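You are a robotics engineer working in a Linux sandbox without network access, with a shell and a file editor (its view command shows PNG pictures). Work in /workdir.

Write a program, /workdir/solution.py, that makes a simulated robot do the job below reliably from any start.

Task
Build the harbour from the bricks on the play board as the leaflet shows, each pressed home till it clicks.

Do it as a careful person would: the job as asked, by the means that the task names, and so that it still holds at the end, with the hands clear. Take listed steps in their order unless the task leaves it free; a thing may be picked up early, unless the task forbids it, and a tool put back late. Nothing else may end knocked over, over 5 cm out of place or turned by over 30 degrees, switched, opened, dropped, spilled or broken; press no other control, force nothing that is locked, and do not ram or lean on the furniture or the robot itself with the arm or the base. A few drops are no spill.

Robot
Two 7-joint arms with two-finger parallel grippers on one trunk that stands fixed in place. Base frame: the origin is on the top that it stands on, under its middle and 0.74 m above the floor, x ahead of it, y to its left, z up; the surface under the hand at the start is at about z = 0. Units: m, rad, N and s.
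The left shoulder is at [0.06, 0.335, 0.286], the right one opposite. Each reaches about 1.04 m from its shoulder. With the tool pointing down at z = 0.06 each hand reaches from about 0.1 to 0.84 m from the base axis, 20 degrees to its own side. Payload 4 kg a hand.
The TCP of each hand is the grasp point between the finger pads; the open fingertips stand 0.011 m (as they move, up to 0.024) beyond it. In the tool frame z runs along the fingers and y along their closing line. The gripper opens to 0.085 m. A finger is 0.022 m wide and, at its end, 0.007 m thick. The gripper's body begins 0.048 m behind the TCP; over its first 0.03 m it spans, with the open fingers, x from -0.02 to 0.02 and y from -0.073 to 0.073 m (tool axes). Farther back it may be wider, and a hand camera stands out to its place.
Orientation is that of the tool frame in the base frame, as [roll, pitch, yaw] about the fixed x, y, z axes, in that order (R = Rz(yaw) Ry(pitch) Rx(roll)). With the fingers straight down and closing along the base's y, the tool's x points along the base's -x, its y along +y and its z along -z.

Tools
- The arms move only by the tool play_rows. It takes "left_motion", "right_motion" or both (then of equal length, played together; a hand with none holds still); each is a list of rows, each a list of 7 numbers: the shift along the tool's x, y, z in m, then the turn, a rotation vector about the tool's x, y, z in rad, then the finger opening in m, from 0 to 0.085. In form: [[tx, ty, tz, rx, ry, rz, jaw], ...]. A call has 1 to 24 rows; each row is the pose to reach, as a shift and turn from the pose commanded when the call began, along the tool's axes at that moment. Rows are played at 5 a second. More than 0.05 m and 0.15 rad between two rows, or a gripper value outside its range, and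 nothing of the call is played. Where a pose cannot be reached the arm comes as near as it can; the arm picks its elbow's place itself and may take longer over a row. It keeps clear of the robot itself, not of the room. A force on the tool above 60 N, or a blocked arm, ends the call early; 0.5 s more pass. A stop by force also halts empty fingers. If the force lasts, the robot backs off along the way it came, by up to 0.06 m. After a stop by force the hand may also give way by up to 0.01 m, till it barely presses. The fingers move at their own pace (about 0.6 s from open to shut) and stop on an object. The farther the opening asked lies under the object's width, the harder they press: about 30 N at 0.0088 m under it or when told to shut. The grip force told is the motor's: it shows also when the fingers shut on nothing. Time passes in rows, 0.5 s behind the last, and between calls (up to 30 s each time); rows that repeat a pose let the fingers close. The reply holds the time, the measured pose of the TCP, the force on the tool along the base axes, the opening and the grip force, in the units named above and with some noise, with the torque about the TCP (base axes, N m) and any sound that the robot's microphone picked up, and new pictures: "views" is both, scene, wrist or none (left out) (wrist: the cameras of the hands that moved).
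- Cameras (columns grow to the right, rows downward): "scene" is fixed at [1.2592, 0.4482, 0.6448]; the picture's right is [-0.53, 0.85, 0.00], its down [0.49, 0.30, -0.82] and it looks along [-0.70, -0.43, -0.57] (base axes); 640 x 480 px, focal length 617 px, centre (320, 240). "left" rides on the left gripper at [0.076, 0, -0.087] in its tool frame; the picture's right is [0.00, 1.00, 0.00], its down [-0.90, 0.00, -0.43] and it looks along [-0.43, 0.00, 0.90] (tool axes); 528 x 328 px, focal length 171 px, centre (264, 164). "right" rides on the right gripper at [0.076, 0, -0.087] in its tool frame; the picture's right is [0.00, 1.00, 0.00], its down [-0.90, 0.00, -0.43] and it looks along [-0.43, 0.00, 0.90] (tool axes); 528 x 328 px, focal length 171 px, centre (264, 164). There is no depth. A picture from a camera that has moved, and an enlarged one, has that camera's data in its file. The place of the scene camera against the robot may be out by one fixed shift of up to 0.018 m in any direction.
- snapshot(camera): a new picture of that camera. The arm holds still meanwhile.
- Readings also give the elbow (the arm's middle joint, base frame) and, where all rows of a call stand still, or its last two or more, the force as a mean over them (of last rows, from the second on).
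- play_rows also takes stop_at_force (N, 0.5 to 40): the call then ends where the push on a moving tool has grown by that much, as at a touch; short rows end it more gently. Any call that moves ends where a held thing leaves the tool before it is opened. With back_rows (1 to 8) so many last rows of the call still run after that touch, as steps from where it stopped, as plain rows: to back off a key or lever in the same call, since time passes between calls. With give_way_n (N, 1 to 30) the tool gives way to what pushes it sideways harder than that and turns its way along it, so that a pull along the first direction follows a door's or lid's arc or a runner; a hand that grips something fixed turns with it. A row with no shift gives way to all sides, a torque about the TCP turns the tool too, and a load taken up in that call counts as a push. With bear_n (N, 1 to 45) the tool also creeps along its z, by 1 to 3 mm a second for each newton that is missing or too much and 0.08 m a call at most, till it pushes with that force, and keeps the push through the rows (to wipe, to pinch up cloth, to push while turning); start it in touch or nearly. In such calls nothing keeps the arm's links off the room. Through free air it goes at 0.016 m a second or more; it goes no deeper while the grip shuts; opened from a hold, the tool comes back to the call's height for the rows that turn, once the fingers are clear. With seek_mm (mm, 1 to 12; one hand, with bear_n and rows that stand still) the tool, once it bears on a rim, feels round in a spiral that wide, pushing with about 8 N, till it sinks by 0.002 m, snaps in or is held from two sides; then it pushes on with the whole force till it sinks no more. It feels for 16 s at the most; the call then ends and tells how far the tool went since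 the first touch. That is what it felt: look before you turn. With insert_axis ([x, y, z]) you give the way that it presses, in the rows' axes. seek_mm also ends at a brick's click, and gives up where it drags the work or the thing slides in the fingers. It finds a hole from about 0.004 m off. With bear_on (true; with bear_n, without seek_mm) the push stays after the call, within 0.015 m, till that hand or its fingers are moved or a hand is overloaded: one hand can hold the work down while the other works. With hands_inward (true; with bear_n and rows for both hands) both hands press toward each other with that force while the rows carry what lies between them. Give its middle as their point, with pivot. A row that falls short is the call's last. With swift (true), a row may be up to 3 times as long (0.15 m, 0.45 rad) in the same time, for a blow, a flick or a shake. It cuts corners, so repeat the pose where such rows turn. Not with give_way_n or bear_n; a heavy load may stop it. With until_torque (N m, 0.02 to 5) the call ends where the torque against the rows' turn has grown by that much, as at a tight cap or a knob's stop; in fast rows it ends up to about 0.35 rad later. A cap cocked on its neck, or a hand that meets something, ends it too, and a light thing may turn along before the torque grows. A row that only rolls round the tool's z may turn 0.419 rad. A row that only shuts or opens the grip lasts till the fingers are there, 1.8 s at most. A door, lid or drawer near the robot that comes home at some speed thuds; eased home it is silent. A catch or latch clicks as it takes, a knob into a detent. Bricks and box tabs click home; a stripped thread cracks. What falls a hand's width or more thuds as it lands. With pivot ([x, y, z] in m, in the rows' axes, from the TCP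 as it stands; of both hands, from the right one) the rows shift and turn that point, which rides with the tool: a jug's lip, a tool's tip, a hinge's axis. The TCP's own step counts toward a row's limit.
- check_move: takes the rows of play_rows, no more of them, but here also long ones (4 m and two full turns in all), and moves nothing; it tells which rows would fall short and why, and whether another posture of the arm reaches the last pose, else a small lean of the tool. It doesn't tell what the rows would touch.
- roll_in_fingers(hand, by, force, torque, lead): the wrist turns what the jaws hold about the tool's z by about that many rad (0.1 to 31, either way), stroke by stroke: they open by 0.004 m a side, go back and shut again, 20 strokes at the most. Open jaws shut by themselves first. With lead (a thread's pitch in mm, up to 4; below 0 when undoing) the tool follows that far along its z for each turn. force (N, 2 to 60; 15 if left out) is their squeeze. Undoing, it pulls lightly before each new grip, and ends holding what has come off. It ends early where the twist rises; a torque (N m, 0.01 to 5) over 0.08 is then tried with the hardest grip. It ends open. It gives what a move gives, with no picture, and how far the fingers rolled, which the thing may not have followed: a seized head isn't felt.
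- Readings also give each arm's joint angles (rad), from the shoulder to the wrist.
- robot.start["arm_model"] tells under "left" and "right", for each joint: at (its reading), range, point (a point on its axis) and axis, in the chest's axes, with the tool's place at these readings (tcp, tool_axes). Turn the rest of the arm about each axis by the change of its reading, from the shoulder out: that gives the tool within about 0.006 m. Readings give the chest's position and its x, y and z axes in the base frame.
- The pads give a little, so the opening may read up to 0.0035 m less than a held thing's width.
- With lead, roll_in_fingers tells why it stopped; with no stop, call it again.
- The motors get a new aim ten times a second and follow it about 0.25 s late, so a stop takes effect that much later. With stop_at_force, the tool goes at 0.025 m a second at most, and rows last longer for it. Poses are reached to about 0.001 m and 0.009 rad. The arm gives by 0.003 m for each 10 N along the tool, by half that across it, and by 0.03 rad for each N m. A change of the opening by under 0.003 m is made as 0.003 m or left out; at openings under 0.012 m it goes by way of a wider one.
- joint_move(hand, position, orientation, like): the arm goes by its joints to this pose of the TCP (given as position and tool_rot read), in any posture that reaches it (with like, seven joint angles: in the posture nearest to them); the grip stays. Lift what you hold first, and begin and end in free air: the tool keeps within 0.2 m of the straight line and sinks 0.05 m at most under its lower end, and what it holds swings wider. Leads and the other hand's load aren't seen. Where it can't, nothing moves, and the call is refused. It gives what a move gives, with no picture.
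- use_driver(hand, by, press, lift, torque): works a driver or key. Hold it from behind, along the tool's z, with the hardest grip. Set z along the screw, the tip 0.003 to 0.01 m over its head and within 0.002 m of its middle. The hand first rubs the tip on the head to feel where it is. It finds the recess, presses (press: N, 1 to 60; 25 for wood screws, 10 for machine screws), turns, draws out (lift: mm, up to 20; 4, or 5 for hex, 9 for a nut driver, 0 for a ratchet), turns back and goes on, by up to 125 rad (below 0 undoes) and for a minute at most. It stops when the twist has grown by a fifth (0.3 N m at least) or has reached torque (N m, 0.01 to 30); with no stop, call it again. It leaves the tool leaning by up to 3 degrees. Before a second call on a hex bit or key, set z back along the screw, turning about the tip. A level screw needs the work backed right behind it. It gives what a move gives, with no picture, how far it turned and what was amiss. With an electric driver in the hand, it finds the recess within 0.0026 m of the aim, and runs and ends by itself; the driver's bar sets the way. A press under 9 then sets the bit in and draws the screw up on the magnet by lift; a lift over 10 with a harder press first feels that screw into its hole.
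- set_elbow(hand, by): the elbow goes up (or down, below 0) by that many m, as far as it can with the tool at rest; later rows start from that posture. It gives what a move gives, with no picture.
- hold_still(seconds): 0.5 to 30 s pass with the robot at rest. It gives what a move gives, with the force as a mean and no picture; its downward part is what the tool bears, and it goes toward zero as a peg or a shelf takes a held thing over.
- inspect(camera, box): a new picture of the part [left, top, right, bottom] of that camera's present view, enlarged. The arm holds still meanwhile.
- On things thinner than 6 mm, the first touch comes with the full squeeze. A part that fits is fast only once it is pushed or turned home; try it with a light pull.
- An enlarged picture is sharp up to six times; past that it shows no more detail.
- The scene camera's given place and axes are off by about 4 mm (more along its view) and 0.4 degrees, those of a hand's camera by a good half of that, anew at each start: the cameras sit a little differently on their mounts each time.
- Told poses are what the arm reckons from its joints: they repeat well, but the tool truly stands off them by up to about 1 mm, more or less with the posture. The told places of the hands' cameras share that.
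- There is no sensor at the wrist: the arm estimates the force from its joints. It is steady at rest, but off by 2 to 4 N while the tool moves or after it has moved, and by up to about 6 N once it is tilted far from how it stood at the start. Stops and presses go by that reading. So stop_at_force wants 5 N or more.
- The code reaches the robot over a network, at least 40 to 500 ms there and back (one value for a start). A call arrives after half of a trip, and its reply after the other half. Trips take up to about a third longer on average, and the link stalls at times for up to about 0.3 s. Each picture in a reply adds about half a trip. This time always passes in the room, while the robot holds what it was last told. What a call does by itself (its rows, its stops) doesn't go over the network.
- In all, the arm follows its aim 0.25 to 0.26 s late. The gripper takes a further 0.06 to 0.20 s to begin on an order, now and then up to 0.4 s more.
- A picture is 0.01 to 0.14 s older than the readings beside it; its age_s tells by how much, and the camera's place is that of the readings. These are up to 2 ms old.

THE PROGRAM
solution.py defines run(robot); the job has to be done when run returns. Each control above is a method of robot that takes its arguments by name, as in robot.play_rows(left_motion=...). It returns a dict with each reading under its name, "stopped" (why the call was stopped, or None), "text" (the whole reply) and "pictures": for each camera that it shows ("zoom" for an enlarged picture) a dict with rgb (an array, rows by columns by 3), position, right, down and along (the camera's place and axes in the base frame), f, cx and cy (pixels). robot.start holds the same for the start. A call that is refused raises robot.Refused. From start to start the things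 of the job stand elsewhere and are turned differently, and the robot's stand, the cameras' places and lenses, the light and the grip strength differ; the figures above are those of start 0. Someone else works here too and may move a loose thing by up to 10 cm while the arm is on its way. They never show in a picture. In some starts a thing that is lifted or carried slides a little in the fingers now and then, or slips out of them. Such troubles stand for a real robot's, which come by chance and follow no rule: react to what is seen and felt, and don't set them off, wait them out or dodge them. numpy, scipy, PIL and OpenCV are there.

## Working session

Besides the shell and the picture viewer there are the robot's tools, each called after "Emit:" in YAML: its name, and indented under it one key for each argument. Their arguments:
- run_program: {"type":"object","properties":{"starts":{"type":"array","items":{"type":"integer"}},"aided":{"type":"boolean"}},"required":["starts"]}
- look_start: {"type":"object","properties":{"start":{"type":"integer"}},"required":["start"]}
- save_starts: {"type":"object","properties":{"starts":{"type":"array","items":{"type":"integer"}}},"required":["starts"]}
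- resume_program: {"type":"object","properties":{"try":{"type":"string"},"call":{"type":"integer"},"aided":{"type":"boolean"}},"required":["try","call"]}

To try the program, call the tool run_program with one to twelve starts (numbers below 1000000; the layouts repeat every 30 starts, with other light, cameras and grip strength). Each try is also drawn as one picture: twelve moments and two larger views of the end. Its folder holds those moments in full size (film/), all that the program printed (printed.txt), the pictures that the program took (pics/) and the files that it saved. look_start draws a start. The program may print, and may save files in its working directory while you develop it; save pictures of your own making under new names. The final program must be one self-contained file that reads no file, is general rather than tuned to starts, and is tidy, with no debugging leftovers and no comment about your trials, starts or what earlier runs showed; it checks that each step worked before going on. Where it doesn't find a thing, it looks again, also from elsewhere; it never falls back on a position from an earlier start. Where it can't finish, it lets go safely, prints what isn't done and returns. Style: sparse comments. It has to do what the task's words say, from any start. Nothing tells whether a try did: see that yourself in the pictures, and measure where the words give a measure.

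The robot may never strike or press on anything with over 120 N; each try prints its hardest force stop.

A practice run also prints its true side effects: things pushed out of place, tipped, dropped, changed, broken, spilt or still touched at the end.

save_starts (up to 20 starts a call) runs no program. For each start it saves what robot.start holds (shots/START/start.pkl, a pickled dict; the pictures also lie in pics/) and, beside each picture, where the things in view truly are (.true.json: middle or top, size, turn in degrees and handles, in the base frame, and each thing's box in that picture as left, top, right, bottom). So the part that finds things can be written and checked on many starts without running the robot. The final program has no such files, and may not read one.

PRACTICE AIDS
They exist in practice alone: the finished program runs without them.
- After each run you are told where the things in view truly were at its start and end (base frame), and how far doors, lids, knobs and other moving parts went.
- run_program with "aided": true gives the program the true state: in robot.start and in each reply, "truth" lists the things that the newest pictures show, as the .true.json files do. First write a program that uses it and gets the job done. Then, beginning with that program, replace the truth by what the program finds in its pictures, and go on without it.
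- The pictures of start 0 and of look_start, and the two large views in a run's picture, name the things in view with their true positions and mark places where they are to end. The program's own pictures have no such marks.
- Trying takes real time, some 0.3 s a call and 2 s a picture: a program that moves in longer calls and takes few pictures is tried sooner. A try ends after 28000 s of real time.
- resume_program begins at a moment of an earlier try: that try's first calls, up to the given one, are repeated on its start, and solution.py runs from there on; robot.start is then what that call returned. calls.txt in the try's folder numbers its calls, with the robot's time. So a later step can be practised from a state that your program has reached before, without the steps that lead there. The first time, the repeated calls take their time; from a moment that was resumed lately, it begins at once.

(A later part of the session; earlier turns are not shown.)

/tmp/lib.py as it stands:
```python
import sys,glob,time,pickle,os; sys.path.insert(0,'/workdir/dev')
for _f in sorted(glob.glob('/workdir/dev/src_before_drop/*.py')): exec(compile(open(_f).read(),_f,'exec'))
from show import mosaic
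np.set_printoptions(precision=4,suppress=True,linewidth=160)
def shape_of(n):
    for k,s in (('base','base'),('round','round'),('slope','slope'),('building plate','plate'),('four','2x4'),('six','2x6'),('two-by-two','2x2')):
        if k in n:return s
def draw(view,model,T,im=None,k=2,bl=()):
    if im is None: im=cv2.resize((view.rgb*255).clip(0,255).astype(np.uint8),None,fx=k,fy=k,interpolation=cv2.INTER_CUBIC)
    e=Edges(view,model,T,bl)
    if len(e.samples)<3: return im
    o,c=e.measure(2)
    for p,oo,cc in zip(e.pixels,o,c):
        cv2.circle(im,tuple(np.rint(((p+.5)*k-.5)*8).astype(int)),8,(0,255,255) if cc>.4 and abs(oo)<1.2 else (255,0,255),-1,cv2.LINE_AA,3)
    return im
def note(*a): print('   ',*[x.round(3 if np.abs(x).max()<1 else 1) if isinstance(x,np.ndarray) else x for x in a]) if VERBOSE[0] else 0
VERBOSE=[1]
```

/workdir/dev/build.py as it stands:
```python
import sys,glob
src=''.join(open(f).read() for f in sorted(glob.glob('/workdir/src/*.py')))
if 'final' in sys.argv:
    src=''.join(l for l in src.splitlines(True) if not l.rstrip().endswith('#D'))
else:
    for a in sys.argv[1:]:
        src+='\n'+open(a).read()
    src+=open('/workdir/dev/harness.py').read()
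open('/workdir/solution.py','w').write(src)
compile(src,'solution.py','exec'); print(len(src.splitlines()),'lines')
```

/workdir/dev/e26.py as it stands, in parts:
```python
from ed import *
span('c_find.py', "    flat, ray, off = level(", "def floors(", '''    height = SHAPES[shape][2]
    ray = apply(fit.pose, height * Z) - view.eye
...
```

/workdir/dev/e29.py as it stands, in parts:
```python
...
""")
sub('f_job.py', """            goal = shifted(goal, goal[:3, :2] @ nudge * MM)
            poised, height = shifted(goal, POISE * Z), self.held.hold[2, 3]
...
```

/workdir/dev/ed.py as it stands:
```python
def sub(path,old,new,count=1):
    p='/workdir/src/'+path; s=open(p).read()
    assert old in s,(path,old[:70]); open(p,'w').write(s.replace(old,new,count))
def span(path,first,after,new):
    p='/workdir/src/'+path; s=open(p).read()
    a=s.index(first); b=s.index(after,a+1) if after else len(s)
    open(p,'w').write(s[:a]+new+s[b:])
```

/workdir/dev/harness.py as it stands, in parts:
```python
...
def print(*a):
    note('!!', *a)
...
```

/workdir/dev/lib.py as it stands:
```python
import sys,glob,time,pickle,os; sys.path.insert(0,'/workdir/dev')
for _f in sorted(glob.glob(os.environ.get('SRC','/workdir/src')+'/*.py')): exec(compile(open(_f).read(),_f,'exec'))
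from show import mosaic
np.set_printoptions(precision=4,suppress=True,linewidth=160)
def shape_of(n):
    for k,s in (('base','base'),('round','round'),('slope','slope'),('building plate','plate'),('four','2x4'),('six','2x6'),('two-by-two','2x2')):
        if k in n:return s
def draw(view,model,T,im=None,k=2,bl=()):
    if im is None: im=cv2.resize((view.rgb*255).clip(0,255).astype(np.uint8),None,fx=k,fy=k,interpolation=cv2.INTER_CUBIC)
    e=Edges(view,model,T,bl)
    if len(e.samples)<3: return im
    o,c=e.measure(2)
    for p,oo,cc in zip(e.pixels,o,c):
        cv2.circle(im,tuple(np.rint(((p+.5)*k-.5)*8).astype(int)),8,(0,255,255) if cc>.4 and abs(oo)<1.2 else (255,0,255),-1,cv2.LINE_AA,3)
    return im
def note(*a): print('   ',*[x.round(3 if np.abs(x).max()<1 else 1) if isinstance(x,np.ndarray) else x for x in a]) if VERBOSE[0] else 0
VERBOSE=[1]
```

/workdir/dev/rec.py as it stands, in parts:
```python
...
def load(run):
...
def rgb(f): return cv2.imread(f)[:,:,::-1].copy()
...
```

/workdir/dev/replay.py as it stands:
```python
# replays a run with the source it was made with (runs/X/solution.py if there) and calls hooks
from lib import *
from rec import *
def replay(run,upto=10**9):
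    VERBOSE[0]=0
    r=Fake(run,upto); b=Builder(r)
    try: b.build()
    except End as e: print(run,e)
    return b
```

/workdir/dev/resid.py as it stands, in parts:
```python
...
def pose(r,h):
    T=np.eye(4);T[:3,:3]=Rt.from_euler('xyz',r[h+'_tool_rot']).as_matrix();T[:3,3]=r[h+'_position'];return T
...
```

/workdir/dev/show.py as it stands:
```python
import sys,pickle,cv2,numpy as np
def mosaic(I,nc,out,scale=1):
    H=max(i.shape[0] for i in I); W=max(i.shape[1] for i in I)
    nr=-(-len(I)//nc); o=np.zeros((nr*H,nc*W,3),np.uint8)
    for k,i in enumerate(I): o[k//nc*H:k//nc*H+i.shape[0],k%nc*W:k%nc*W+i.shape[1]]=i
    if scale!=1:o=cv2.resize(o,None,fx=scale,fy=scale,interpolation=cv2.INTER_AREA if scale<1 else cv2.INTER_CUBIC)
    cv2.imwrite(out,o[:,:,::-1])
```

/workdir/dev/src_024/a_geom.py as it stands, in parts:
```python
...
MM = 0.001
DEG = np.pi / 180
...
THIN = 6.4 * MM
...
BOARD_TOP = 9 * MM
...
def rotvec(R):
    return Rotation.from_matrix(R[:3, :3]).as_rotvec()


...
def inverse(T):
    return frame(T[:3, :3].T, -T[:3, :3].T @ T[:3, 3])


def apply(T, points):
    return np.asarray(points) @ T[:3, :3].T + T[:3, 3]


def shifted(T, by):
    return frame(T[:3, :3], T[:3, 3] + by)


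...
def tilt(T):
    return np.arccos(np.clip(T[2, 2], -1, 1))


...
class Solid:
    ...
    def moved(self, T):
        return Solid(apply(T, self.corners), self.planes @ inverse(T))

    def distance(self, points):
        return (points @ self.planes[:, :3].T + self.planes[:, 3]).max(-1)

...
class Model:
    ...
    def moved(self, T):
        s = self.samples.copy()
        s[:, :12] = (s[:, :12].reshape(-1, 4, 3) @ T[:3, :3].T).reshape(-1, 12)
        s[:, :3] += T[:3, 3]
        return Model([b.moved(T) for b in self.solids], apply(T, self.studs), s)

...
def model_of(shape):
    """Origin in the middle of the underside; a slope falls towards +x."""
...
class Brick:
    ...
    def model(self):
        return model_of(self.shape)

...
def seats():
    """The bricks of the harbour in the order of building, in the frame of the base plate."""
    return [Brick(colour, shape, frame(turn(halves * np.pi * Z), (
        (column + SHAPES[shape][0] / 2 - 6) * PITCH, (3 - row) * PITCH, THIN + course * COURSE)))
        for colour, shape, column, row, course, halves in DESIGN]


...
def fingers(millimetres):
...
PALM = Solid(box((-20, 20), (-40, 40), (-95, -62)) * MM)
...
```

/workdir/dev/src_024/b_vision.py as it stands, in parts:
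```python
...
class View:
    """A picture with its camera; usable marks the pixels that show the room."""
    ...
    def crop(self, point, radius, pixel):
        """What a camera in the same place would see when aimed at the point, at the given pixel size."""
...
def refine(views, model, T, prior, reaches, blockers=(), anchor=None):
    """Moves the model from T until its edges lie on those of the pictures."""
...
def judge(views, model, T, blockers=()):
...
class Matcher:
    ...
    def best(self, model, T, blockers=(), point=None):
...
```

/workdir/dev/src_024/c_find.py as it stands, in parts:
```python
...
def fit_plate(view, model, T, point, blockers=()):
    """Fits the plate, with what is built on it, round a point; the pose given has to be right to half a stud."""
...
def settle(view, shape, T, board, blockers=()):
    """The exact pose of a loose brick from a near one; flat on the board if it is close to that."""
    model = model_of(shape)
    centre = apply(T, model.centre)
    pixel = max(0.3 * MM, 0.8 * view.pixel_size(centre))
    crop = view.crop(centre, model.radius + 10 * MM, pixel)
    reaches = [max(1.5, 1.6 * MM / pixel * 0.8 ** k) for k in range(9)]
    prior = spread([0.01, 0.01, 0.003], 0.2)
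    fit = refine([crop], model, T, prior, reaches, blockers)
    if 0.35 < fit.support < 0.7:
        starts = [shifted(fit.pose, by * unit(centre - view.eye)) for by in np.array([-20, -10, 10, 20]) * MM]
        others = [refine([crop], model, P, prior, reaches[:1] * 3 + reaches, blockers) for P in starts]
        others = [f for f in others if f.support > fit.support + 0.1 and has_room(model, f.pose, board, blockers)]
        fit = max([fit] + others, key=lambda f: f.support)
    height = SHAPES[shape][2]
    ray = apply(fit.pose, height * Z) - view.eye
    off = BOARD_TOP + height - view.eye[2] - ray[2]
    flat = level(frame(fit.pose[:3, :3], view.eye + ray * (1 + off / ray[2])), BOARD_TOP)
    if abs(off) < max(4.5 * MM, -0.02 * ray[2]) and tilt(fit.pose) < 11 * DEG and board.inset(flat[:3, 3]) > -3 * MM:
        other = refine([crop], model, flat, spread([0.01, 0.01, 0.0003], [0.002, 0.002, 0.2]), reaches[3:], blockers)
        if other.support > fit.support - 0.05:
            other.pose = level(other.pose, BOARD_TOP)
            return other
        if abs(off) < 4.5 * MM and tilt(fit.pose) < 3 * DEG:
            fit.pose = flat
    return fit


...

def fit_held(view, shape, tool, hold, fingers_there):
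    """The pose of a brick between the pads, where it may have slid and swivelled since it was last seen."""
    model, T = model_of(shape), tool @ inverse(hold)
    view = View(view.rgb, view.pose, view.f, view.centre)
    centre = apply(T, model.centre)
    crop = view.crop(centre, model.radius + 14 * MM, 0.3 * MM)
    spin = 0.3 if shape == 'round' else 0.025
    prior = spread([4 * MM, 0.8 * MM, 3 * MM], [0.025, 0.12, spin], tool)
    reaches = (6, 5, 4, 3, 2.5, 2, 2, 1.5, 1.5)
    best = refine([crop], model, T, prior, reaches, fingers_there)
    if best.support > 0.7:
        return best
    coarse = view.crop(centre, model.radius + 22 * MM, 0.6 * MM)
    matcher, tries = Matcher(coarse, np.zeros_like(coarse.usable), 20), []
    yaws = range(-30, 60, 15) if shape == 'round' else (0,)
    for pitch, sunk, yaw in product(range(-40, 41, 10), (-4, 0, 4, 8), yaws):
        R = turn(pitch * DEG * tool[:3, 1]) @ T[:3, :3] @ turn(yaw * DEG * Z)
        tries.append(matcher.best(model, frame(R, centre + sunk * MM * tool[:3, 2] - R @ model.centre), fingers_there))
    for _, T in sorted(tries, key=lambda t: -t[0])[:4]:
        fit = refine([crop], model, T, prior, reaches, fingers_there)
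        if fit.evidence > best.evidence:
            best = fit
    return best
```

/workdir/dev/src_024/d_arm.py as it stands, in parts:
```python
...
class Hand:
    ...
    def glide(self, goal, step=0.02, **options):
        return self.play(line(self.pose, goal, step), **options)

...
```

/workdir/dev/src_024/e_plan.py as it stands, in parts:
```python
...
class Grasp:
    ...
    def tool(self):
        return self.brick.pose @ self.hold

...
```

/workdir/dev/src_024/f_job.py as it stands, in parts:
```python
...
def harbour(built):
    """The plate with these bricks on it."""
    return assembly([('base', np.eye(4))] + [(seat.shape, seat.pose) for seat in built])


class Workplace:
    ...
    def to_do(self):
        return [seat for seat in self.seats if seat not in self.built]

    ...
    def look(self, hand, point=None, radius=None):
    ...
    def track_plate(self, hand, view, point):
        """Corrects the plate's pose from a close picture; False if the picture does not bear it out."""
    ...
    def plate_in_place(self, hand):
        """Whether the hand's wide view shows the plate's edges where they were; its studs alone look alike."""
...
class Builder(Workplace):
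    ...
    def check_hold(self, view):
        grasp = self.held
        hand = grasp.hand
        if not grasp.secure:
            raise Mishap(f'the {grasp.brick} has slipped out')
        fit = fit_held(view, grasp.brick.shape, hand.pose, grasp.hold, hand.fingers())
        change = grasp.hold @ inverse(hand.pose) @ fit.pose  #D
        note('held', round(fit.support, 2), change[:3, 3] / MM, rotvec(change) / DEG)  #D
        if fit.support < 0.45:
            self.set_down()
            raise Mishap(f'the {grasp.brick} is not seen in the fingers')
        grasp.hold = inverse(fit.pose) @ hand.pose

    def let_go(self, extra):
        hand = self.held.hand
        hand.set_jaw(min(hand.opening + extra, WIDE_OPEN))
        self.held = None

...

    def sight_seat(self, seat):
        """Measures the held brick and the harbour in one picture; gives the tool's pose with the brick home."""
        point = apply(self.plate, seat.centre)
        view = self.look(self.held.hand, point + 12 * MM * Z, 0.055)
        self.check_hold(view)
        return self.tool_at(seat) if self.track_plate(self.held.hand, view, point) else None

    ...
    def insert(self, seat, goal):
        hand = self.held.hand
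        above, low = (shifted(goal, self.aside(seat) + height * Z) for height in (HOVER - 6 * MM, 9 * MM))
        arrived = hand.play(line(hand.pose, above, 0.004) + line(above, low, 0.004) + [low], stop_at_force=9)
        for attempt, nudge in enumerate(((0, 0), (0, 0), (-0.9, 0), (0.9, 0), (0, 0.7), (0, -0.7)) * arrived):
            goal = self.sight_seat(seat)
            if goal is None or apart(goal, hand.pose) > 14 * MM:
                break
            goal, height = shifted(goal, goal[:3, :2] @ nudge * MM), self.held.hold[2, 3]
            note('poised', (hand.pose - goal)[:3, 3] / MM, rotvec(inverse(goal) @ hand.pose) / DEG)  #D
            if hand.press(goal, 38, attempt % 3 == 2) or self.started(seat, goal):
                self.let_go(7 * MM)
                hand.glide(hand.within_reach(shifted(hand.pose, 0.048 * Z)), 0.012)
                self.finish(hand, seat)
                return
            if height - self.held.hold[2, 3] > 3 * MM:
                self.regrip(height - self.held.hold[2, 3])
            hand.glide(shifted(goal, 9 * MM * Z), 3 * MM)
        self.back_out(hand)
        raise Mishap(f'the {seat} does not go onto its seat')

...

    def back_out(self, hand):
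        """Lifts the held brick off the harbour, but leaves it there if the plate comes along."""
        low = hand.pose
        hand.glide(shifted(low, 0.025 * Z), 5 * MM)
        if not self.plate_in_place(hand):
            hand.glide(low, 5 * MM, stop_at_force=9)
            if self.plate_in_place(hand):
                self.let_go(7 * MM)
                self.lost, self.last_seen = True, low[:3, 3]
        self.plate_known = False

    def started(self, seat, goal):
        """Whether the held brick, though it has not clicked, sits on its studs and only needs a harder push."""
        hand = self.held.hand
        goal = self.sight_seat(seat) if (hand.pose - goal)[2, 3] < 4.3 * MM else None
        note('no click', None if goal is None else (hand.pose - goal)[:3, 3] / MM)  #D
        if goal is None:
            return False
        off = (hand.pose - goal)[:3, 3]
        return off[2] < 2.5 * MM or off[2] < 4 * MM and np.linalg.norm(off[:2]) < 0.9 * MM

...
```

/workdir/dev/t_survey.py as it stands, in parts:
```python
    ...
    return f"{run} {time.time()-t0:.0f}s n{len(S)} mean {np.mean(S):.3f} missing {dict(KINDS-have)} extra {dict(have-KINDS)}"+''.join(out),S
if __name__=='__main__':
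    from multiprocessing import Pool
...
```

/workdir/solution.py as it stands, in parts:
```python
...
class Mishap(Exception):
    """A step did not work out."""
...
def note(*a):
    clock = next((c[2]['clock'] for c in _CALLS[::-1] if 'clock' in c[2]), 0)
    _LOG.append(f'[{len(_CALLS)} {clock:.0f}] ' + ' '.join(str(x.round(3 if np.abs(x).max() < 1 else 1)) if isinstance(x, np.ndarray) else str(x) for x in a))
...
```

```bash
cd /workdir; export OMP_NUM_THREADS=1; for i in $(seq 40); do pgrep -f mk_held >/dev/null || break; sleep 8; done; cat > dev/t_held.py <<'E'
from lib import *
from rec import rgb
D=pickle.load(open('dev/held23.pkl','rb'))+pickle.load(open('dev/held24.pkl','rb'))
S=seats()
def view_of(r): return View(rgb(r['file']).astype(np.float32)/255*r['gain'].astype(np.float32),*r['view'])
def fing(r): return [s.moved(r['tool']) for s in fingers(round(r['opening']/MM))+[PALM]]
def standing(r,kind='body'):
    c=r['tool'][:3,3]
    return [getattr(b,kind) for b in (s.moved(r['plate']) for s in S[:r['seat']]) if np.linalg.norm(b.centre-c)<0.08]
def change(r,pose,hold=None):
    c=(r['hold'] if hold is None else hold)@inverse(r['tool'])@pose
    return np.r_[c[:3,3]/MM,rotvec(c)/DEG]
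if __name__=='__main__':
    np.set_printoptions(precision=2)
    low=[r for p,r in zip(D,D[1:]) if r['by2']=='insert' and p['by2']=='place']
    print(len(D),len(low))
    res=[]
    for r in low:
        v=view_of(r); T=r['tool']@inverse(r['hold'])
        a=r['tool']@inverse(r['after'])
        b=fit_held(v,r['shape'],r['tool'],r['hold'],fing(r)+standing(r))
        m=model_of(r['shape']); crop=v.crop(apply(T,m.centre),m.radius+14*MM,0.3*MM)
        s=judge([crop],m,T,fing(r)+standing(r))
        res.append((r['seat']+1,change(r,a),change(r,b.pose),b.support,s.support,r['run'],r['call']))
    pickle.dump(res,open('/tmp/held_res.pkl','wb'))
    for k in range(1,21):
        x=[q for q in res if q[0]==k]; f=lambda i:np.sqrt(np.mean([q[i][:3]**2 for q in x],0))
        print(k,len(x),'now',f(1),'blocked',f(2),'support',np.mean([q[3] for q in x]).round(2),'stay',np.mean([q[4] for q in x]).round(2))
    for q in res:
        if np.linalg.norm(q[2][:3])>.7 or q[3]-q[4]>.06: print(q[5][5:],q[6],q[0],q[1][[0,2,4]],q[2][[0,2,4]],round(q[3],2),round(q[4],2))
E
python3 dev/t_held.py
```

```text
1556 484
1 24 now [0.06 0.07 0.11] blocked [0.06 0.07 0.11] support 0.89 stay 0.88
2 24 now [0.17 0.05 0.19] blocked [0.17 0.05 0.18] support 0.88 stay 0.88
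3 24 now [0.2  0.02 0.19] blocked [0.22 0.02 0.18] support 0.89 stay 0.88
4 24 now [0.1  0.07 0.31] blocked [0.1  0.07 0.31] support 0.87 stay 0.84
5 24 now [0.37 0.06 0.31] blocked [0.23 0.06 0.17] support 0.88 stay 0.87
6 24 now [0.08 0.09 0.16] blocked [0.08 0.08 0.16] support 0.77 stay 0.77
7 24 now [0.1  0.06 0.08] blocked [0.1  0.06 0.08] support 0.88 stay 0.87
8 24 now [0.08 0.05 0.13] blocked [0.08 0.05 0.13] support 0.81 stay 0.81
9 26 now [1.07 0.04 0.5 ] blocked [0.34 0.04 0.3 ] support 0.85 stay 0.84
10 24 now [0.32 0.05 0.36] blocked [0.31 0.04 0.35] support 0.82 stay 0.8
11 24 now [0.25 0.04 0.22] blocked [0.25 0.04 0.22] support 0.83 stay 0.82
12 25 now [0.61 0.09 0.67] blocked [0.39 0.06 0.46] support 0.83 stay 0.8
13 24 now [0.09 0.08 0.13] blocked [0.09 0.08 0.13] support 0.77 stay 0.77
14 24 now [0.08 0.08 0.13] blocked [0.08 0.08 0.13] support 0.86 stay 0.86
15 25 now [0.21 0.18 0.3 ] blocked [0.21 0.18 0.3 ] support 0.85 stay 0.84
16 24 now [0.05 0.03 0.44] blocked [0.05 0.03 0.44] support 0.9 stay 0.88
17 24 now [0.16 0.13 0.24] blocked [0.16 0.13 0.24] support 0.82 stay 0.81
18 24 now [0.08 0.06 0.15] blocked [0.08 0.06 0.15] support 0.84 stay 0.84
19 24 now [0.23 0.03 0.39] blocked [0.21 0.03 0.37] support 0.8 stay 0.79
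20 24 now [0.07 0.06 0.16] blocked [0.07 0.06 0.16] support 0.79 stay 0.79
023_start101 250 9 [-0.4   0.61 -0.31] [-0.4   0.61 -0.31] 0.8 0.81
023_start103 414 15 [ 0.68  0.77 -0.81] [ 0.68  0.77 -0.81] 0.82 0.82
023_start104 290 9 [ 0.68  0.49 -1.02] [ 0.67  0.49 -0.99] 0.87 0.85
023_start104 337 11 [ 0.63  0.5  -0.86] [ 0.63  0.5  -0.86] 0.85 0.83
023_start104 464 15 [ 0.5   0.53 -0.  ] [ 0.5   0.53 -0.  ] 0.83 0.82
023_start105 334 12 [ 0.19 -0.62 -2.33] [ 0.19 -0.62 -2.33] 0.86 0.76
023_start105 435 16 [-0.01 -2.13 -0.07] [-0.01 -2.13 -0.07] 0.88 0.36
023_start106 282 10 [-0.37  0.25  0.27] [-0.56  0.48  0.34] 0.82 0.81
023_start106 329 12 [-0.76  0.61  0.14] [-0.62  0.48  0.11] 0.85 0.83
023_start107 305 9 [ 0.55  0.5  -0.59] [ 0.54  0.49 -0.57] 0.88 0.86
023_start107 378 12 [-0.7   0.76 -0.21] [-0.67  0.73 -0.22] 0.82 0.78
023_start108 324 12 [0.06 0.7  1.45] [0.06 0.7  1.45] 0.87 0.83
023_start111 523 19 [0.41 1.16 2.24] [0.41 1.16 2.24] 0.67 0.62
024_start113 286 12 [-1.06  1.13 -0.76] [-0.57  0.57 -0.89] 0.83 0.79
024_start114 252 9 [-0.08  0.03 -0.64] [-0.08  0.03 -0.64] 0.87 0.79
024_start115 118 4 [-0.03 -1.46  0.16] [-0.03 -1.46  0.16] 0.87 0.41
024_start115 279 11 [ 0.28 -0.32 -0.66] [ 0.28 -0.32 -0.66] 0.84 0.77
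024_start116 287 12 [-0.24  0.3  -0.85] [-0.53  0.62 -0.74] 0.84 0.76
024_start117 254 9 [-4.99 -1.8   9.11] [ 0.63  0.41 -0.97] 0.75 0.76
024_start119 247 9 [ 0.51  0.32 -0.89] [ 0.59  0.38 -1.05] 0.87 0.85
024_start119 270 10 [-0.6   0.65 -0.24] [-0.56  0.62 -0.26] 0.75 0.72
024_start119 309 12 [-1.52  1.73 -0.19] [-0.67  0.73 -0.51] 0.8 0.76
024_start119 356 12 [-0.52  0.42  0.01] [-0.58  0.49  0.05] 0.82 0.8
024_start119 457 17 [0.39 0.65 0.49] [0.39 0.65 0.49] 0.78 0.78
024_start122 245 10 [-0.53  0.65  0.08] [-0.66  0.8   0.13] 0.86 0.83
024_start122 300 12 [-0.85  0.98  0.23] [-0.89  1.03  0.25] 0.81 0.8
024_start123 263 10 [-0.44  0.44 -0.39] [-0.61  0.63 -0.35] 0.81 0.73
```

```bash
cd /workdir; export OMP_NUM_THREADS=1; cat > dev/e30.py <<'E'
from ed import *
sub('c_find.py', "def fit_held(view, shape, tool, hold, fingers_there):", "def fit_held(view, shape, tool, hold, fingers_there, others):")
sub('c_find.py', """    model, T = model_of(shape), tool @ inverse(hold)
    view = View(view.rgb, view.pose, view.f, view.centre)
""", """    model, T, blockers = model_of(shape), tool @ inverse(hold), fingers_there + others
    view = View(view.rgb, view.pose, view.f, view.centre)
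""")
sub('c_find.py', """    best = refine([crop], model, T, prior, reaches, fingers_there)
    if best.support > 0.7:
""", """    best, unmoved = refine([crop], model, T, prior, reaches, blockers), judge([crop], model, T, blockers)
    # Close neighbours lend it false edges, so among them it takes clear evidence that it has moved.
    crowded = any(other.distance(apply(T, model.corners)).min() < 12 * MM for other in others)
    if crowded and unmoved.support > max(0.6, best.support - 0.05):
        return unmoved
    if best.support > 0.7:
""")
sub('c_find.py', """centre + sunk * MM * tool[:3, 2] - R @ model.centre), fingers_there))""", """centre + sunk * MM * tool[:3, 2] - R @ model.centre), blockers))""")
sub('c_find.py', """        fit = refine([crop], model, T, prior, reaches, fingers_there)""", """        fit = refine([crop], model, T, prior, reaches, blockers)""")
sub('f_job.py', """        fit = fit_held(view, grasp.brick.shape, hand.pose, grasp.hold, hand.fingers())
""", """        near = [brick.body for brick in self.standing() if np.linalg.norm(brick.centre - hand.pose[:3, 3]) < 0.1]
        fit = fit_held(view, grasp.brick.shape, hand.pose, grasp.hold, hand.fingers(), near)
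""")
span('f_job.py', "    def back_out(self, hand):", "    def started(", '''    def back_out(self, seat):
        """Lifts the held brick off the harbour, but leaves it there if the plate comes along."""
        hand = self.held.hand
        low = hand.pose

        def plate_at_rest():
            goal = self.sight_seat(seat) if self.plate_in_place(hand) else None
            return goal is not None and abs(self.plate[2, 3] - BOARD_TOP) < 3 * MM and tilt(self.plate) < 2 * DEG

        hand.glide(shifted(low, 0.025 * Z), 5 * MM)
        if not plate_at_rest():
            hand.glide(low, 5 * MM, stop_at_force=9)
            if plate_at_rest():
                self.let_go(7 * MM)
                self.lost, self.last_seen = True, low[:3, 3]
        self.plate_known = False

''')
sub('f_job.py', "self.back_out(hand)", "self.back_out(seat)")
E
cd dev; python3 e30.py; cd ..; sed -n 113,140p src/c_find.py; cat > dev/t_held2.py <<'E'
from t_held import *
np.set_printoptions(precision=2)
res=[]
for p,r in zip(D,D[1:]):
    if r['by']!='sight_seat' or r['by2']=='place' and r['seat'] not in (8,9,11,18): continue
    b=fit_held(view_of(r),r['shape'],r['tool'],r['hold'],fing(r),standing(r))
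    stage='low' if r['by2']=='insert' and p['by2']=='place' else r['by2']
    res.append((stage,r['seat']+1,change(r,r['tool']@inverse(r['after'])),change(r,b.pose),b.support,r['run'],r['call']))
for k in range(1,21):
    x=[q for q in res if q[1]==k and q[0]=='low']; f=lambda i:np.sqrt(np.mean([q[i][[0,2,4]]**2 for q in x],0))
    print(k,'was',f(2),'now',f(3),'min support',round(min(q[4] for q in x),2))
for q in res:
    if q[0]!='low' and np.abs(q[2]-q[3]).max()>.8: print(q[0],q[5][5:],q[6],q[1],q[2][[0,2,4]],q[3][[0,2,4]],round(q[4],2))
E
python3 dev/t_held2.py
```

```text
def fit_plate(view, model, T, point, blockers=()):
    """Fits the plate, with what is built on it, round a point; the pose given has to be right to half a stud."""
    T, prior = level(T, BOARD_TOP), spread([0.01, 0.01, 0.001], [0.003, 0.003, 0.1])
    fine = max(1.0, 0.3 * MM / view.pixel_size(point))
    fit = refine([view], model, T, prior, fine * np.array([3, 2.5, 2, 1.5, 1.5, 1.5]), blockers)
    if fit.support > 0.7:
        return fit
    pixel = max(0.7 * MM, view.pixel_size(point))
    crop = view.crop(point, min(0.12, 200 * view.pixel_size(point)), pixel)
    matcher, tries = Matcher(crop, np.zeros_like(crop.usable), round(7 * MM / pixel)), []
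    for yaw in np.array([0, -1.5, 1.5, -3, 3, -5, 5]) * DEG:
        turned = frame(turn(yaw * Z), point - turn(yaw * Z) @ point) @ T
        score, found = matcher.best(model, turned, blockers, point)
        seen = crop.project(point + (found - turned)[:3, 3])
        tries.append((score, shifted(turned, crop.at_height(seen, point[2]) - point)))
    found = max(tries, key=lambda t: t[0])[1]
    other = refine([view], model, found, prior, fine * np.array([4, 3, 3, 2.5, 2, 2, 1.5, 1.5, 1.5]), blockers)
    return max(fit, other, key=lambda f: f.support)


def locate_plate(view, model, guesses, blockers):
    """The plate's pose from a view of all of it; the guesses may be out by whole studs."""
    def climb(fit):
        steps = [fit.pose @ frame(None, step * PITCH) for step in box((-1, 0, 1), (-1, 0, 1), [0]) if step.any()]
        other = max((judge([view], model, T, blockers) for T in steps), key=lambda f: f.evidence)
        return climb(other) if other.evidence > fit.evidence and other.support > 0.3 else fit
1 was [0.06 0.11 0.15] now [0.06 0.11 0.15] min support 0.81
2 was [0.17 0.19 0.15] now [0. 0. 0.] min support 0.8
3 was [0.2  0.19 0.21] now [0. 0. 0.] min support 0.84
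4 was [0.1  0.31 0.19] now [0.01 0.3  0.03] min support 0.78
5 was [0.37 0.31 0.32] now [0. 0. 0.] min support 0.81
6 was [0.08 0.16 0.11] now [0. 0. 0.] min support 0.64
7 was [0.1  0.08 0.21] now [0. 0. 0.] min support 0.8
8 was [0.08 0.13 0.15] now [0. 0. 0.] min support 0.73
9 was [1.07 0.5  2.01] now [0.08 0.1  0.59] min support 0.76
10 was [0.32 0.36 0.46] now [0.13 0.13 0.07] min support 0.72
11 was [0.25 0.22 0.65] now [0.06 0.07 0.14] min support 0.74
12 was [0.61 0.67 0.72] now [0.12 0.21 0.5 ] min support 0.72
13 was [0.09 0.13 0.11] now [0. 0. 0.] min support 0.62
14 was [0.08 0.13 0.18] now [0. 0. 0.] min support 0.79
15 was [0.21 0.3  0.24] now [0. 0. 0.] min support 0.8
16 was [0.05 0.44 0.07] now [0.05 0.44 0.07] min support 0.84
17 was [0.16 0.24 0.19] now [0.16 0.24 0.19] min support 0.73
18 was [0.08 0.15 0.2 ] now [0. 0. 0.] min support 0.64
19 was [0.23 0.39 0.61] now [0.05 0.09 0.08] min support 0.62
20 was [0.07 0.16 0.18] now [0. 0. 0.] min support 0.73
insert 023_start104 259 9 [-9.07 -2.75 17.5 ] [ 0. -0.  0.] 0.81
insert 023_start105 240 9 [-6.29 -1.35 13.59] [ 0. -0.  0.] 0.81
started 023_start105 250 9 [-0.54 -3.44 -3.32] [ 2.77  1.08 -6.44] 0.84
insert 023_start106 250 9 [-3.58 -3.65  0.98] [ 0. -0.  0.] 0.8
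started 023_start106 257 9 [ 0.81  0.76 -0.74] [-0. -0.  0.] 0.82
insert 023_start107 276 9 [-9.01 -0.57 21.78] [0. 0. 0.] 0.86
insert 023_start107 385 12 [ 3.26 -3.99 -0.21] [0. 0. 0.] 0.77
started 024_start117 263 9 [-4.56  4.52 19.67] [ 0.93 -0.08 -2.65] 0.75
started 024_start119 320 12 [ -5.96   2.53 -26.6 ] [-0.04  2.51  0.36] 0.82
insert 024_start119 325 12 [-6.21  1.89  5.12] [-7.95  0.93 10.67] 0.69
insert 024_start120 233 9 [-6.05 -2.08 11.46] [0. 0. 0.] 0.8
started 024_start120 240 9 [-5.88  5.85 21.56] [ 2.06  5.95 -0.24] 0.77
```

```bash
cd /workdir; cat dev/mk_state.py; cat dev/jam.py; cut -c1-200 dev/state353.py | head -40; sed -n 322,328p runs/024_start119/calls.txt | cut -c1-150
```

```text
# SRC=<source of that run> python3 dev/mk_state.py run call [bricks to stop at] -> dev/state.py, a harness for resume_program
from replay import *
import base64,zlib
run,n=sys.argv[1],int(sys.argv[2]); stop=int(sys.argv[3]) if len(sys.argv)>3 else 20
b=replay(run,n); st=dict(b.link.start); st.pop('truth',0)
st['pictures']={k:{**p,'rgb':p['rgb'].shape} for k,p in st['pictures'].items()}
L=lambda x:np.asarray(x).tolist()
br=lambda k:(k.colour,k.shape,L(k.pose),float(k.support))
S=dict(start=st,board=(L(b.board.pose),L(b.board.half)),plate=L(b.plate),built=[b.seats.index(s) for s in b.built],loose=[br(k) for k in b.loose],
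  snapped=b.link.snapped,lost=b.lost,known=bool(b.plate_known),last=L(b.last_seen),site=L(b.site),
  hands=[dict(pose=L(h.pose),joints=L(h.joints),force=L(h.force),opening=h.opening,jaw=float(h.jaw),rest=L(h.rest),correction=L(h.correction),gain=L(h.gain)) for h in b.hands],
  held=b.held and (b.hands.index(b.held.hand),br(b.held.brick),L(b.held.hold),float(b.held.width),float(b.held.opening)))
print(len(b.built),b.link.snapped,b.held and b.held.brick,b.lost,b.plate_known)
open('dev/state.py','w').write(f'''
import base64 as _b, zlib as _z, pickle as _p
_S=_p.loads(_z.decompress(_b.b64decode({base64.b64encode(zlib.compress(pickle.dumps(S)))!r})))
_init=Builder.__init__
def _resumed(self,robot):
    st=dict(_S['start']); st['pictures']={{k:{{**p,'rgb':np.zeros(p['rgb'],np.uint8)}} for k,p in st['pictures'].items()}}
    robot.start=st; _init(self,robot); A=np.array
    br=lambda k:Brick(k[0],k[1],A(k[2]),k[3])
    self.board=Board(np.eye(3)); self.board.pose,self.board.half=map(A,_S['board'])
    self.plate,self.site,self.last_seen=A(_S['plate']),A(_S['site']),A(_S['last'])
    self.built=[self.seats[i] for i in _S['built']]; self.loose=[br(k) for k in _S['loose']]; self.seats=self.seats[:{stop}]
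    self.link.snapped,self.lost,self.plate_known,self.surveyed=_S['snapped'],_S['lost'],_S['known'],True
    for h,d in zip(self.hands,_S['hands']):
        for k,v in d.items(): setattr(h,k,A(v) if isinstance(v,list) else v)
        h.calibrate=lambda:True
    if _S['held']: i,k,hold,w,o=_S['held']; self.held=Grasp(0,self.hands[i],br(k),A(hold),w,o)
Builder.__init__=_resumed
''')

_press = Hand.press
_jams = [2]
def _jammed(self, home, most, insist):
    if most < 45 and _jams[0]:
        _jams[0] -= 1
        home = shifted(home, 0.8 * MM * unit(home[:3, 0] * (1, 1, 0))); insist = True
    return _press(self, home, most, insist)
Hand.press = _jammed

import base64 as _b, zlib as _z, pickle as _p
_S=_p.loads(_z.decompress(_b.b64decode(b'eJzNWXtcjNn/756SkEuRJexarDJN91in/UaHRpTLElLTzFMzGTPTXBTW17hWTJY1bSwpQu6XEsnmiXWL0OZSCJWSil+RRULf89ymqb5W/X6vfb1+zx/T85zP53PO5/M+n9s5qYwSDg3SI59lmuFqY7mCK1NoiFd
_init=Builder.__init__
def _resumed(self,robot):
    st=dict(_S['start']); st['pictures']={k:{**p,'rgb':np.zeros(p['rgb'],np.uint8)} for k,p in st['pictures'].items()}
    robot.start=st; _init(self,robot); A=np.array
    br=lambda k:Brick(k[0],k[1],A(k[2]),k[3])
    self.board=Board(np.eye(3)); self.board.pose,self.board.half=map(A,_S['board'])
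    self.plate,self.site,self.last_seen=A(_S['plate']),A(_S['site']),A(_S['last'])
    self.built=[self.seats[i] for i in _S['built']]; self.loose=[br(k) for k in _S['loose']]; self.seats=self.seats[:15]
    self.link.snapped,self.lost,self.plate_known,self.surveyed=_S['snapped'],_S['lost'],_S['known'],True
    for h,d in zip(self.hands,_S['hands']):
        for k,v in d.items(): setattr(h,k,A(v) if isinstance(v,list) else v)
        h.calibrate=lambda:True
    if _S['held']: i,k,hold,w,o=_S['held']; self.held=Grasp(0,self.hands[i],br(k),A(hold),w,o)
Builder.__init__=_resumed
322 427.1 s play_rows
323 428.0 s play_rows
324 428.8 s play_rows
325 428.8 s inspect
326 431.3 s play_rows
327 431.4 s snapshot
328 432.2 s play_rows
```

```bash
cd /workdir; export OMP_NUM_THREADS=1; cat > dev/e31.py <<'E'
from ed import *
span('f_job.py', "    def back_out(self, seat):", "    def started(", '''    def back_out(self, seat):
        """Lifts the held brick off the harbour, but leaves it there if the plate comes along."""
        hand, plate = self.held.hand, self.plate
        low, point = hand.pose, apply(plate, seat.centre)

        def plate_at_rest():
            self.plate = plate
            seen = self.plate_in_place(hand) and self.track_plate(hand, self.look(hand, point, 0.06), point)
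            note('at rest', seen, round(tilt(self.plate) / DEG, 1), self.plate[:3, 3])  #D
            return seen and tilt(self.plate) < 2 * DEG

        hand.glide(shifted(low, 0.025 * Z), 5 * MM)
        if not plate_at_rest():
            hand.glide(low, 5 * MM, stop_at_force=9)
            if plate_at_rest():
                self.let_go(7 * MM)
                self.lost, self.last_seen = True, low[:3, 3]
        self.plate_known = False

''')
E
cd dev; python3 e31.py; cd ..; grep -n -A20 'def back_out' src/f_job.py | head -5
SRC=/workdir/dev/src_024 python3 dev/mk_state.py 024_start119 325 12
cat > dev/x_back.py <<'E'

_advance = Builder.advance
_first = [1]
def _stuck(self):
    if _first:
        _first.pop()
        self.back_out(self.to_do()[0])
        raise Mishap('backed out')
    _advance(self)
Builder.advance = _stuck
E
python3 dev/build.py dev/state.py dev/x_back.py
```

```text
497:    def back_out(self, seat):
498-        """Lifts the held brick off the harbour, but leaves it there if the plate comes along."""
499-        hand, plate = self.held.hand, self.plate
500-        low, point = hand.pose, apply(plate, seat.centre)
501-
024_start119 end
11 11 black slope False True
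2431 lines
```

Emit:
resume_program:
  try: "024_start119"
  call: 325

```text
start 119: the program ran to its end; ended at 481 s after 40 calls; force stops 0; side effects: none; picture: runs/025_start119/film.png
truly, at the start (base frame, m): blue base plate middle [0.461, -0.086, 0.014], turned 165.0 degrees; grey two-by-four brick middle [0.611, 0.333, 0.021], turned 176.0 degrees; grey two-by-four brick middle [0.486, -0.317, 0.021], turned 88.0 degrees; grey two-by-four brick middle [0.623, 0.262, 0.021], turned 89.0 degrees; red two-by-four brick middle [0.558, 0.227, 0.021], turned -173.0 degrees; yellow two-by-four brick middle [0.417, -0.3, 0.021], turned -19.0 degrees; white round brick middle [0.418, 0.214, 0.021], turned 41.0 degrees; red two-by-four brick middle [0.4, -0.37, 0.021], turned -150.0 degrees; red round brick middle [0.606, -0.392, 0.021], turned 78.0 degrees; green two-by-two sloped brick middle [0.439, -0.446, 0.016], turned -178.0 degrees; green two-by-two sloped brick middle [0.487, -0.427, 0.021], turned -143.0 degrees; black two-by-two sloped brick middle [0.639, -0.311, 0.021], turned -171.0 degrees; black two-by-two sloped brick middle [0.56, 0.143, 0.021], turned 61.0 degrees; white round brick middle [0.646, -0.246, 0.021], turned -169.0 degrees; yellow two-by-two brick middle [0.412, 0.301, 0.021], turned 102.0 degrees; red two-by-two building plate middle [0.568, -0.21, 0.014], turned -27.0 degrees
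truly, at the end (base frame, m): blue base plate middle [0.459, -0.082, 0.014], turned 165.0 degrees; grey two-by-four brick middle [0.446, -0.128, 0.027], turned 165.0 degrees; grey two-by-four brick middle [0.385, -0.112, 0.027], turned -15.0 degrees; grey two-by-four brick middle [0.508, -0.145, 0.027], turned 165.0 degrees; red two-by-four brick middle [0.508, -0.145, 0.046], turned 165.0 degrees; yellow two-by-four brick middle [0.446, -0.128, 0.046], turned -15.0 degrees; white round brick middle [0.418, 0.214, 0.021], turned 41.0 degrees; red two-by-four brick middle [0.508, -0.145, 0.066], turned -15.0 degrees; red round brick middle [0.369, -0.108, 0.066], turned 165.0 degrees; green two-by-two sloped brick middle [0.462, -0.132, 0.066], turned -15.0 degrees; green two-by-two sloped brick middle [0.431, -0.124, 0.066], turned 165.0 degrees; black two-by-two sloped brick middle [0.493, -0.14, 0.085], turned 165.0 degrees; black two-by-two sloped brick middle [0.524, -0.149, 0.085], turned -15.0 degrees; white round brick middle [0.369, -0.108, 0.046], turned -105.0 degrees; yellow two-by-two brick middle [0.412, 0.301, 0.021], turned 102.0 degrees; red two-by-two building plate middle [0.568, -0.21, 0.014], turned -27.0 degrees
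[40 481] !! The harbour is built. [40 481] real 87 cpu 5
```

```bash
cd /workdir; cut -c1-170 runs/025_start119/log.txt
```

```text
[3 431] plate 0.76 2.71 [-1.4 -0.7  0. ]
[3 431] at rest True 0.1 [ 0.458 -0.081  0.01 ]
[3 431] !! backed out; trying again
[5 434] === built 11 black slope 11
[8 436] review 0.68 [ 0.348 -0.024  0.378] [-0.348  0.025 -0.981]
[8 436] covered 1
[13 444] stopped right stopped in row 4 (right hand): the force on the tool changed by as much as was asked; the commanded pose now lies on the row's line, as far along a
[13 444] set down black slope [0.516 0.03  0.019] [0.4 0.2 0. ]
[15 446] plan right black slope [0.516 0.03  0.019] cost 1.1 lean 0 hold 0 [ 0.   0.  29.1]
[17 448] doubt black slope [0.515 0.029 0.019] 0.23 black 0.61
[17 448] found ['black slope [0.515 0.017 0.019] t0 s0.89']
[18 448] plan left black slope [0.515 0.017 0.019] cost 1.7 lean 0 hold 0 [ 0.   0.  29.1]
[23 456] close black slope 0.93 1.0 [0.366 0.281 0.   ] t0
[24 458] at grasp [-0.326  0.12   0.464] [-1.8  0.1  1.2]
[25 460] gripped 31.7 31.5 [-2.2  0.4  1.6]
[27 461] held 0.86 [ 0.3 -0.  -1.4] [-0.345 -0.42   0.012]
[30 465] held 0.82 [-0.066 -0.043  0.192] [-0.071 -0.031 -0.062]
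[30 465] plate 0.8 2.54 [-0.2  1.2  0.1]
[32 468] held 0.76 [ 0. -0. -0.] [0. 0. 0.]
[32 468] plate 0.78 2.45 [ 0.151  0.092 -0.492]
[32 468] poised [-2.5  0.6  9.2] [0.071 0.292 0.17 ]
[33 471] press [ 0.8 -0.5  2.2] [ 0.4 -1.1  6.7] [-0.173  0.086] 0
[34 472] press [ 0.882 -0.486 -0.686] [ 1.7 -1.8  9.3] [-0.247  0.31 ] 1
[38 476] plate 0.8 2.91 [-0.924  0.34  -0.24 ]
[38 476] seated 0.88 [-0.059 -0.079 -0.102] [-0.161 -0.199  0.095]
[38 476] === built 12 black slope 12
[40 481] !! The harbour is built.
[40 481] real 87 cpu 5
```

```bash
cd /workdir; export OMP_NUM_THREADS=1; cat > dev/t_lift.py <<'E'
from replay import *
orig=Builder.plate_in_place
def hook(self,hand):
    r=self.link.robot; i=r.i; ok=orig(self,hand)
    if 300<r.i<330:
        r.i=i; view=self.look(hand); p=apply(self.plate,self.to_do()[0].centre); p[2]=BOARD_TOP+THIN
        for name,v in(('wide',view),('crop',view.crop(p+0.07*Z,0.08,0.4*MM))):
            fit=fit_plate(v,harbour(tuple(self.built)),self.plate,p)
            print(r.i,name,'old check',ok,'support',round(fit.support,2),'tilt',round(tilt(fit.pose)/DEG,1),(fit.pose-self.plate)[:3,3]/MM)
    return ok
Builder.plate_in_place=hook
replay('024_start119',329)
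E
SRC=/workdir/dev/src_024 python3 dev/t_lift.py
```

```text
306 wide old check True support 0.45 tilt 0.0 [-0.1538 -0.2433 -0.2441]
306 crop old check True support 0.38 tilt 0.1 [ 0.0911  0.0366 -0.5881]
327 wide old check True support 0.25 tilt 0.0 [1.832  0.6254 1.4215]
327 crop old check True support 0.13 tilt 0.0 [ 1.1585 -0.1524  0.0556]
the black slope does not go onto its seat; trying again
024_start119 end
```

```bash
cd /workdir; python3 - <<'E'
import glob,re,numpy as np
out=[]
for f in sorted(glob.glob('runs/01[789]_*/log.txt')+glob.glob('runs/02[34]_*/log.txt')):
    cur=None
    for l in open(f):
        w=l.split('] ',1)[-1]
        if w.startswith('tamp'): cur=[f[5:-8],w[5:].strip(),[],0,False]; out.append(cur)
        elif cur is not None and w.startswith('press'):
            v=[float(x) for x in re.findall(r'-?\d+\.?\d*(?:e-?\d+)?',w)]; cur[2].append((v[2],v[5])); cur[3]=v[-1]
        elif cur is not None and 'blocked' in w: cur[4]=True
        else: cur=None
ok=[max(f for _,f in c[2]) for c in out if c[3]>0]
print(len(out),'tamps',len(ok),'clicked; peak force',np.sort(np.round(ok)).astype(int).tolist())
for c in out:
    if c[3]<=0 or c[4]: print(c)
E
grep -c blocked runs/01[789]_*/log.txt runs/02[34]_*/log.txt | grep -v ':0'
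```

```text
72 tamps 71 clicked; peak force [3, 5, 5, 8, 8, 9, 9, 10, 10, 10, 10, 10, 10, 11, 11, 11, 12, 12, 12, 12, 12, 12, 13, 13, 13, 14, 14, 14, 14, 14, 15, 17, 18, 18, 18, 18, 19, 20, 20, 20, 21, 21, 22, 22, 22, 22, 23, 26, 26, 26, 27, 28, 29, 30, 32, 32, 33, 34, 34, 35, 36, 36, 37, 37, 40, 40, 42, 43, 44, 44, 46]
['023_start107', 'red 2x4', [(2.9, 7.9), (2.8, 15.6), (2.8, 22.7), (2.7, 30.7), (2.7, 37.3), (2.8, 43.9), (1.8, 0.1)], 0.0, True]
runs/023_start107/log.txt:1
```

```bash
cd /workdir; python3 dev/build.py; cp -r src dev/src_026
```

```text
2402 lines
```

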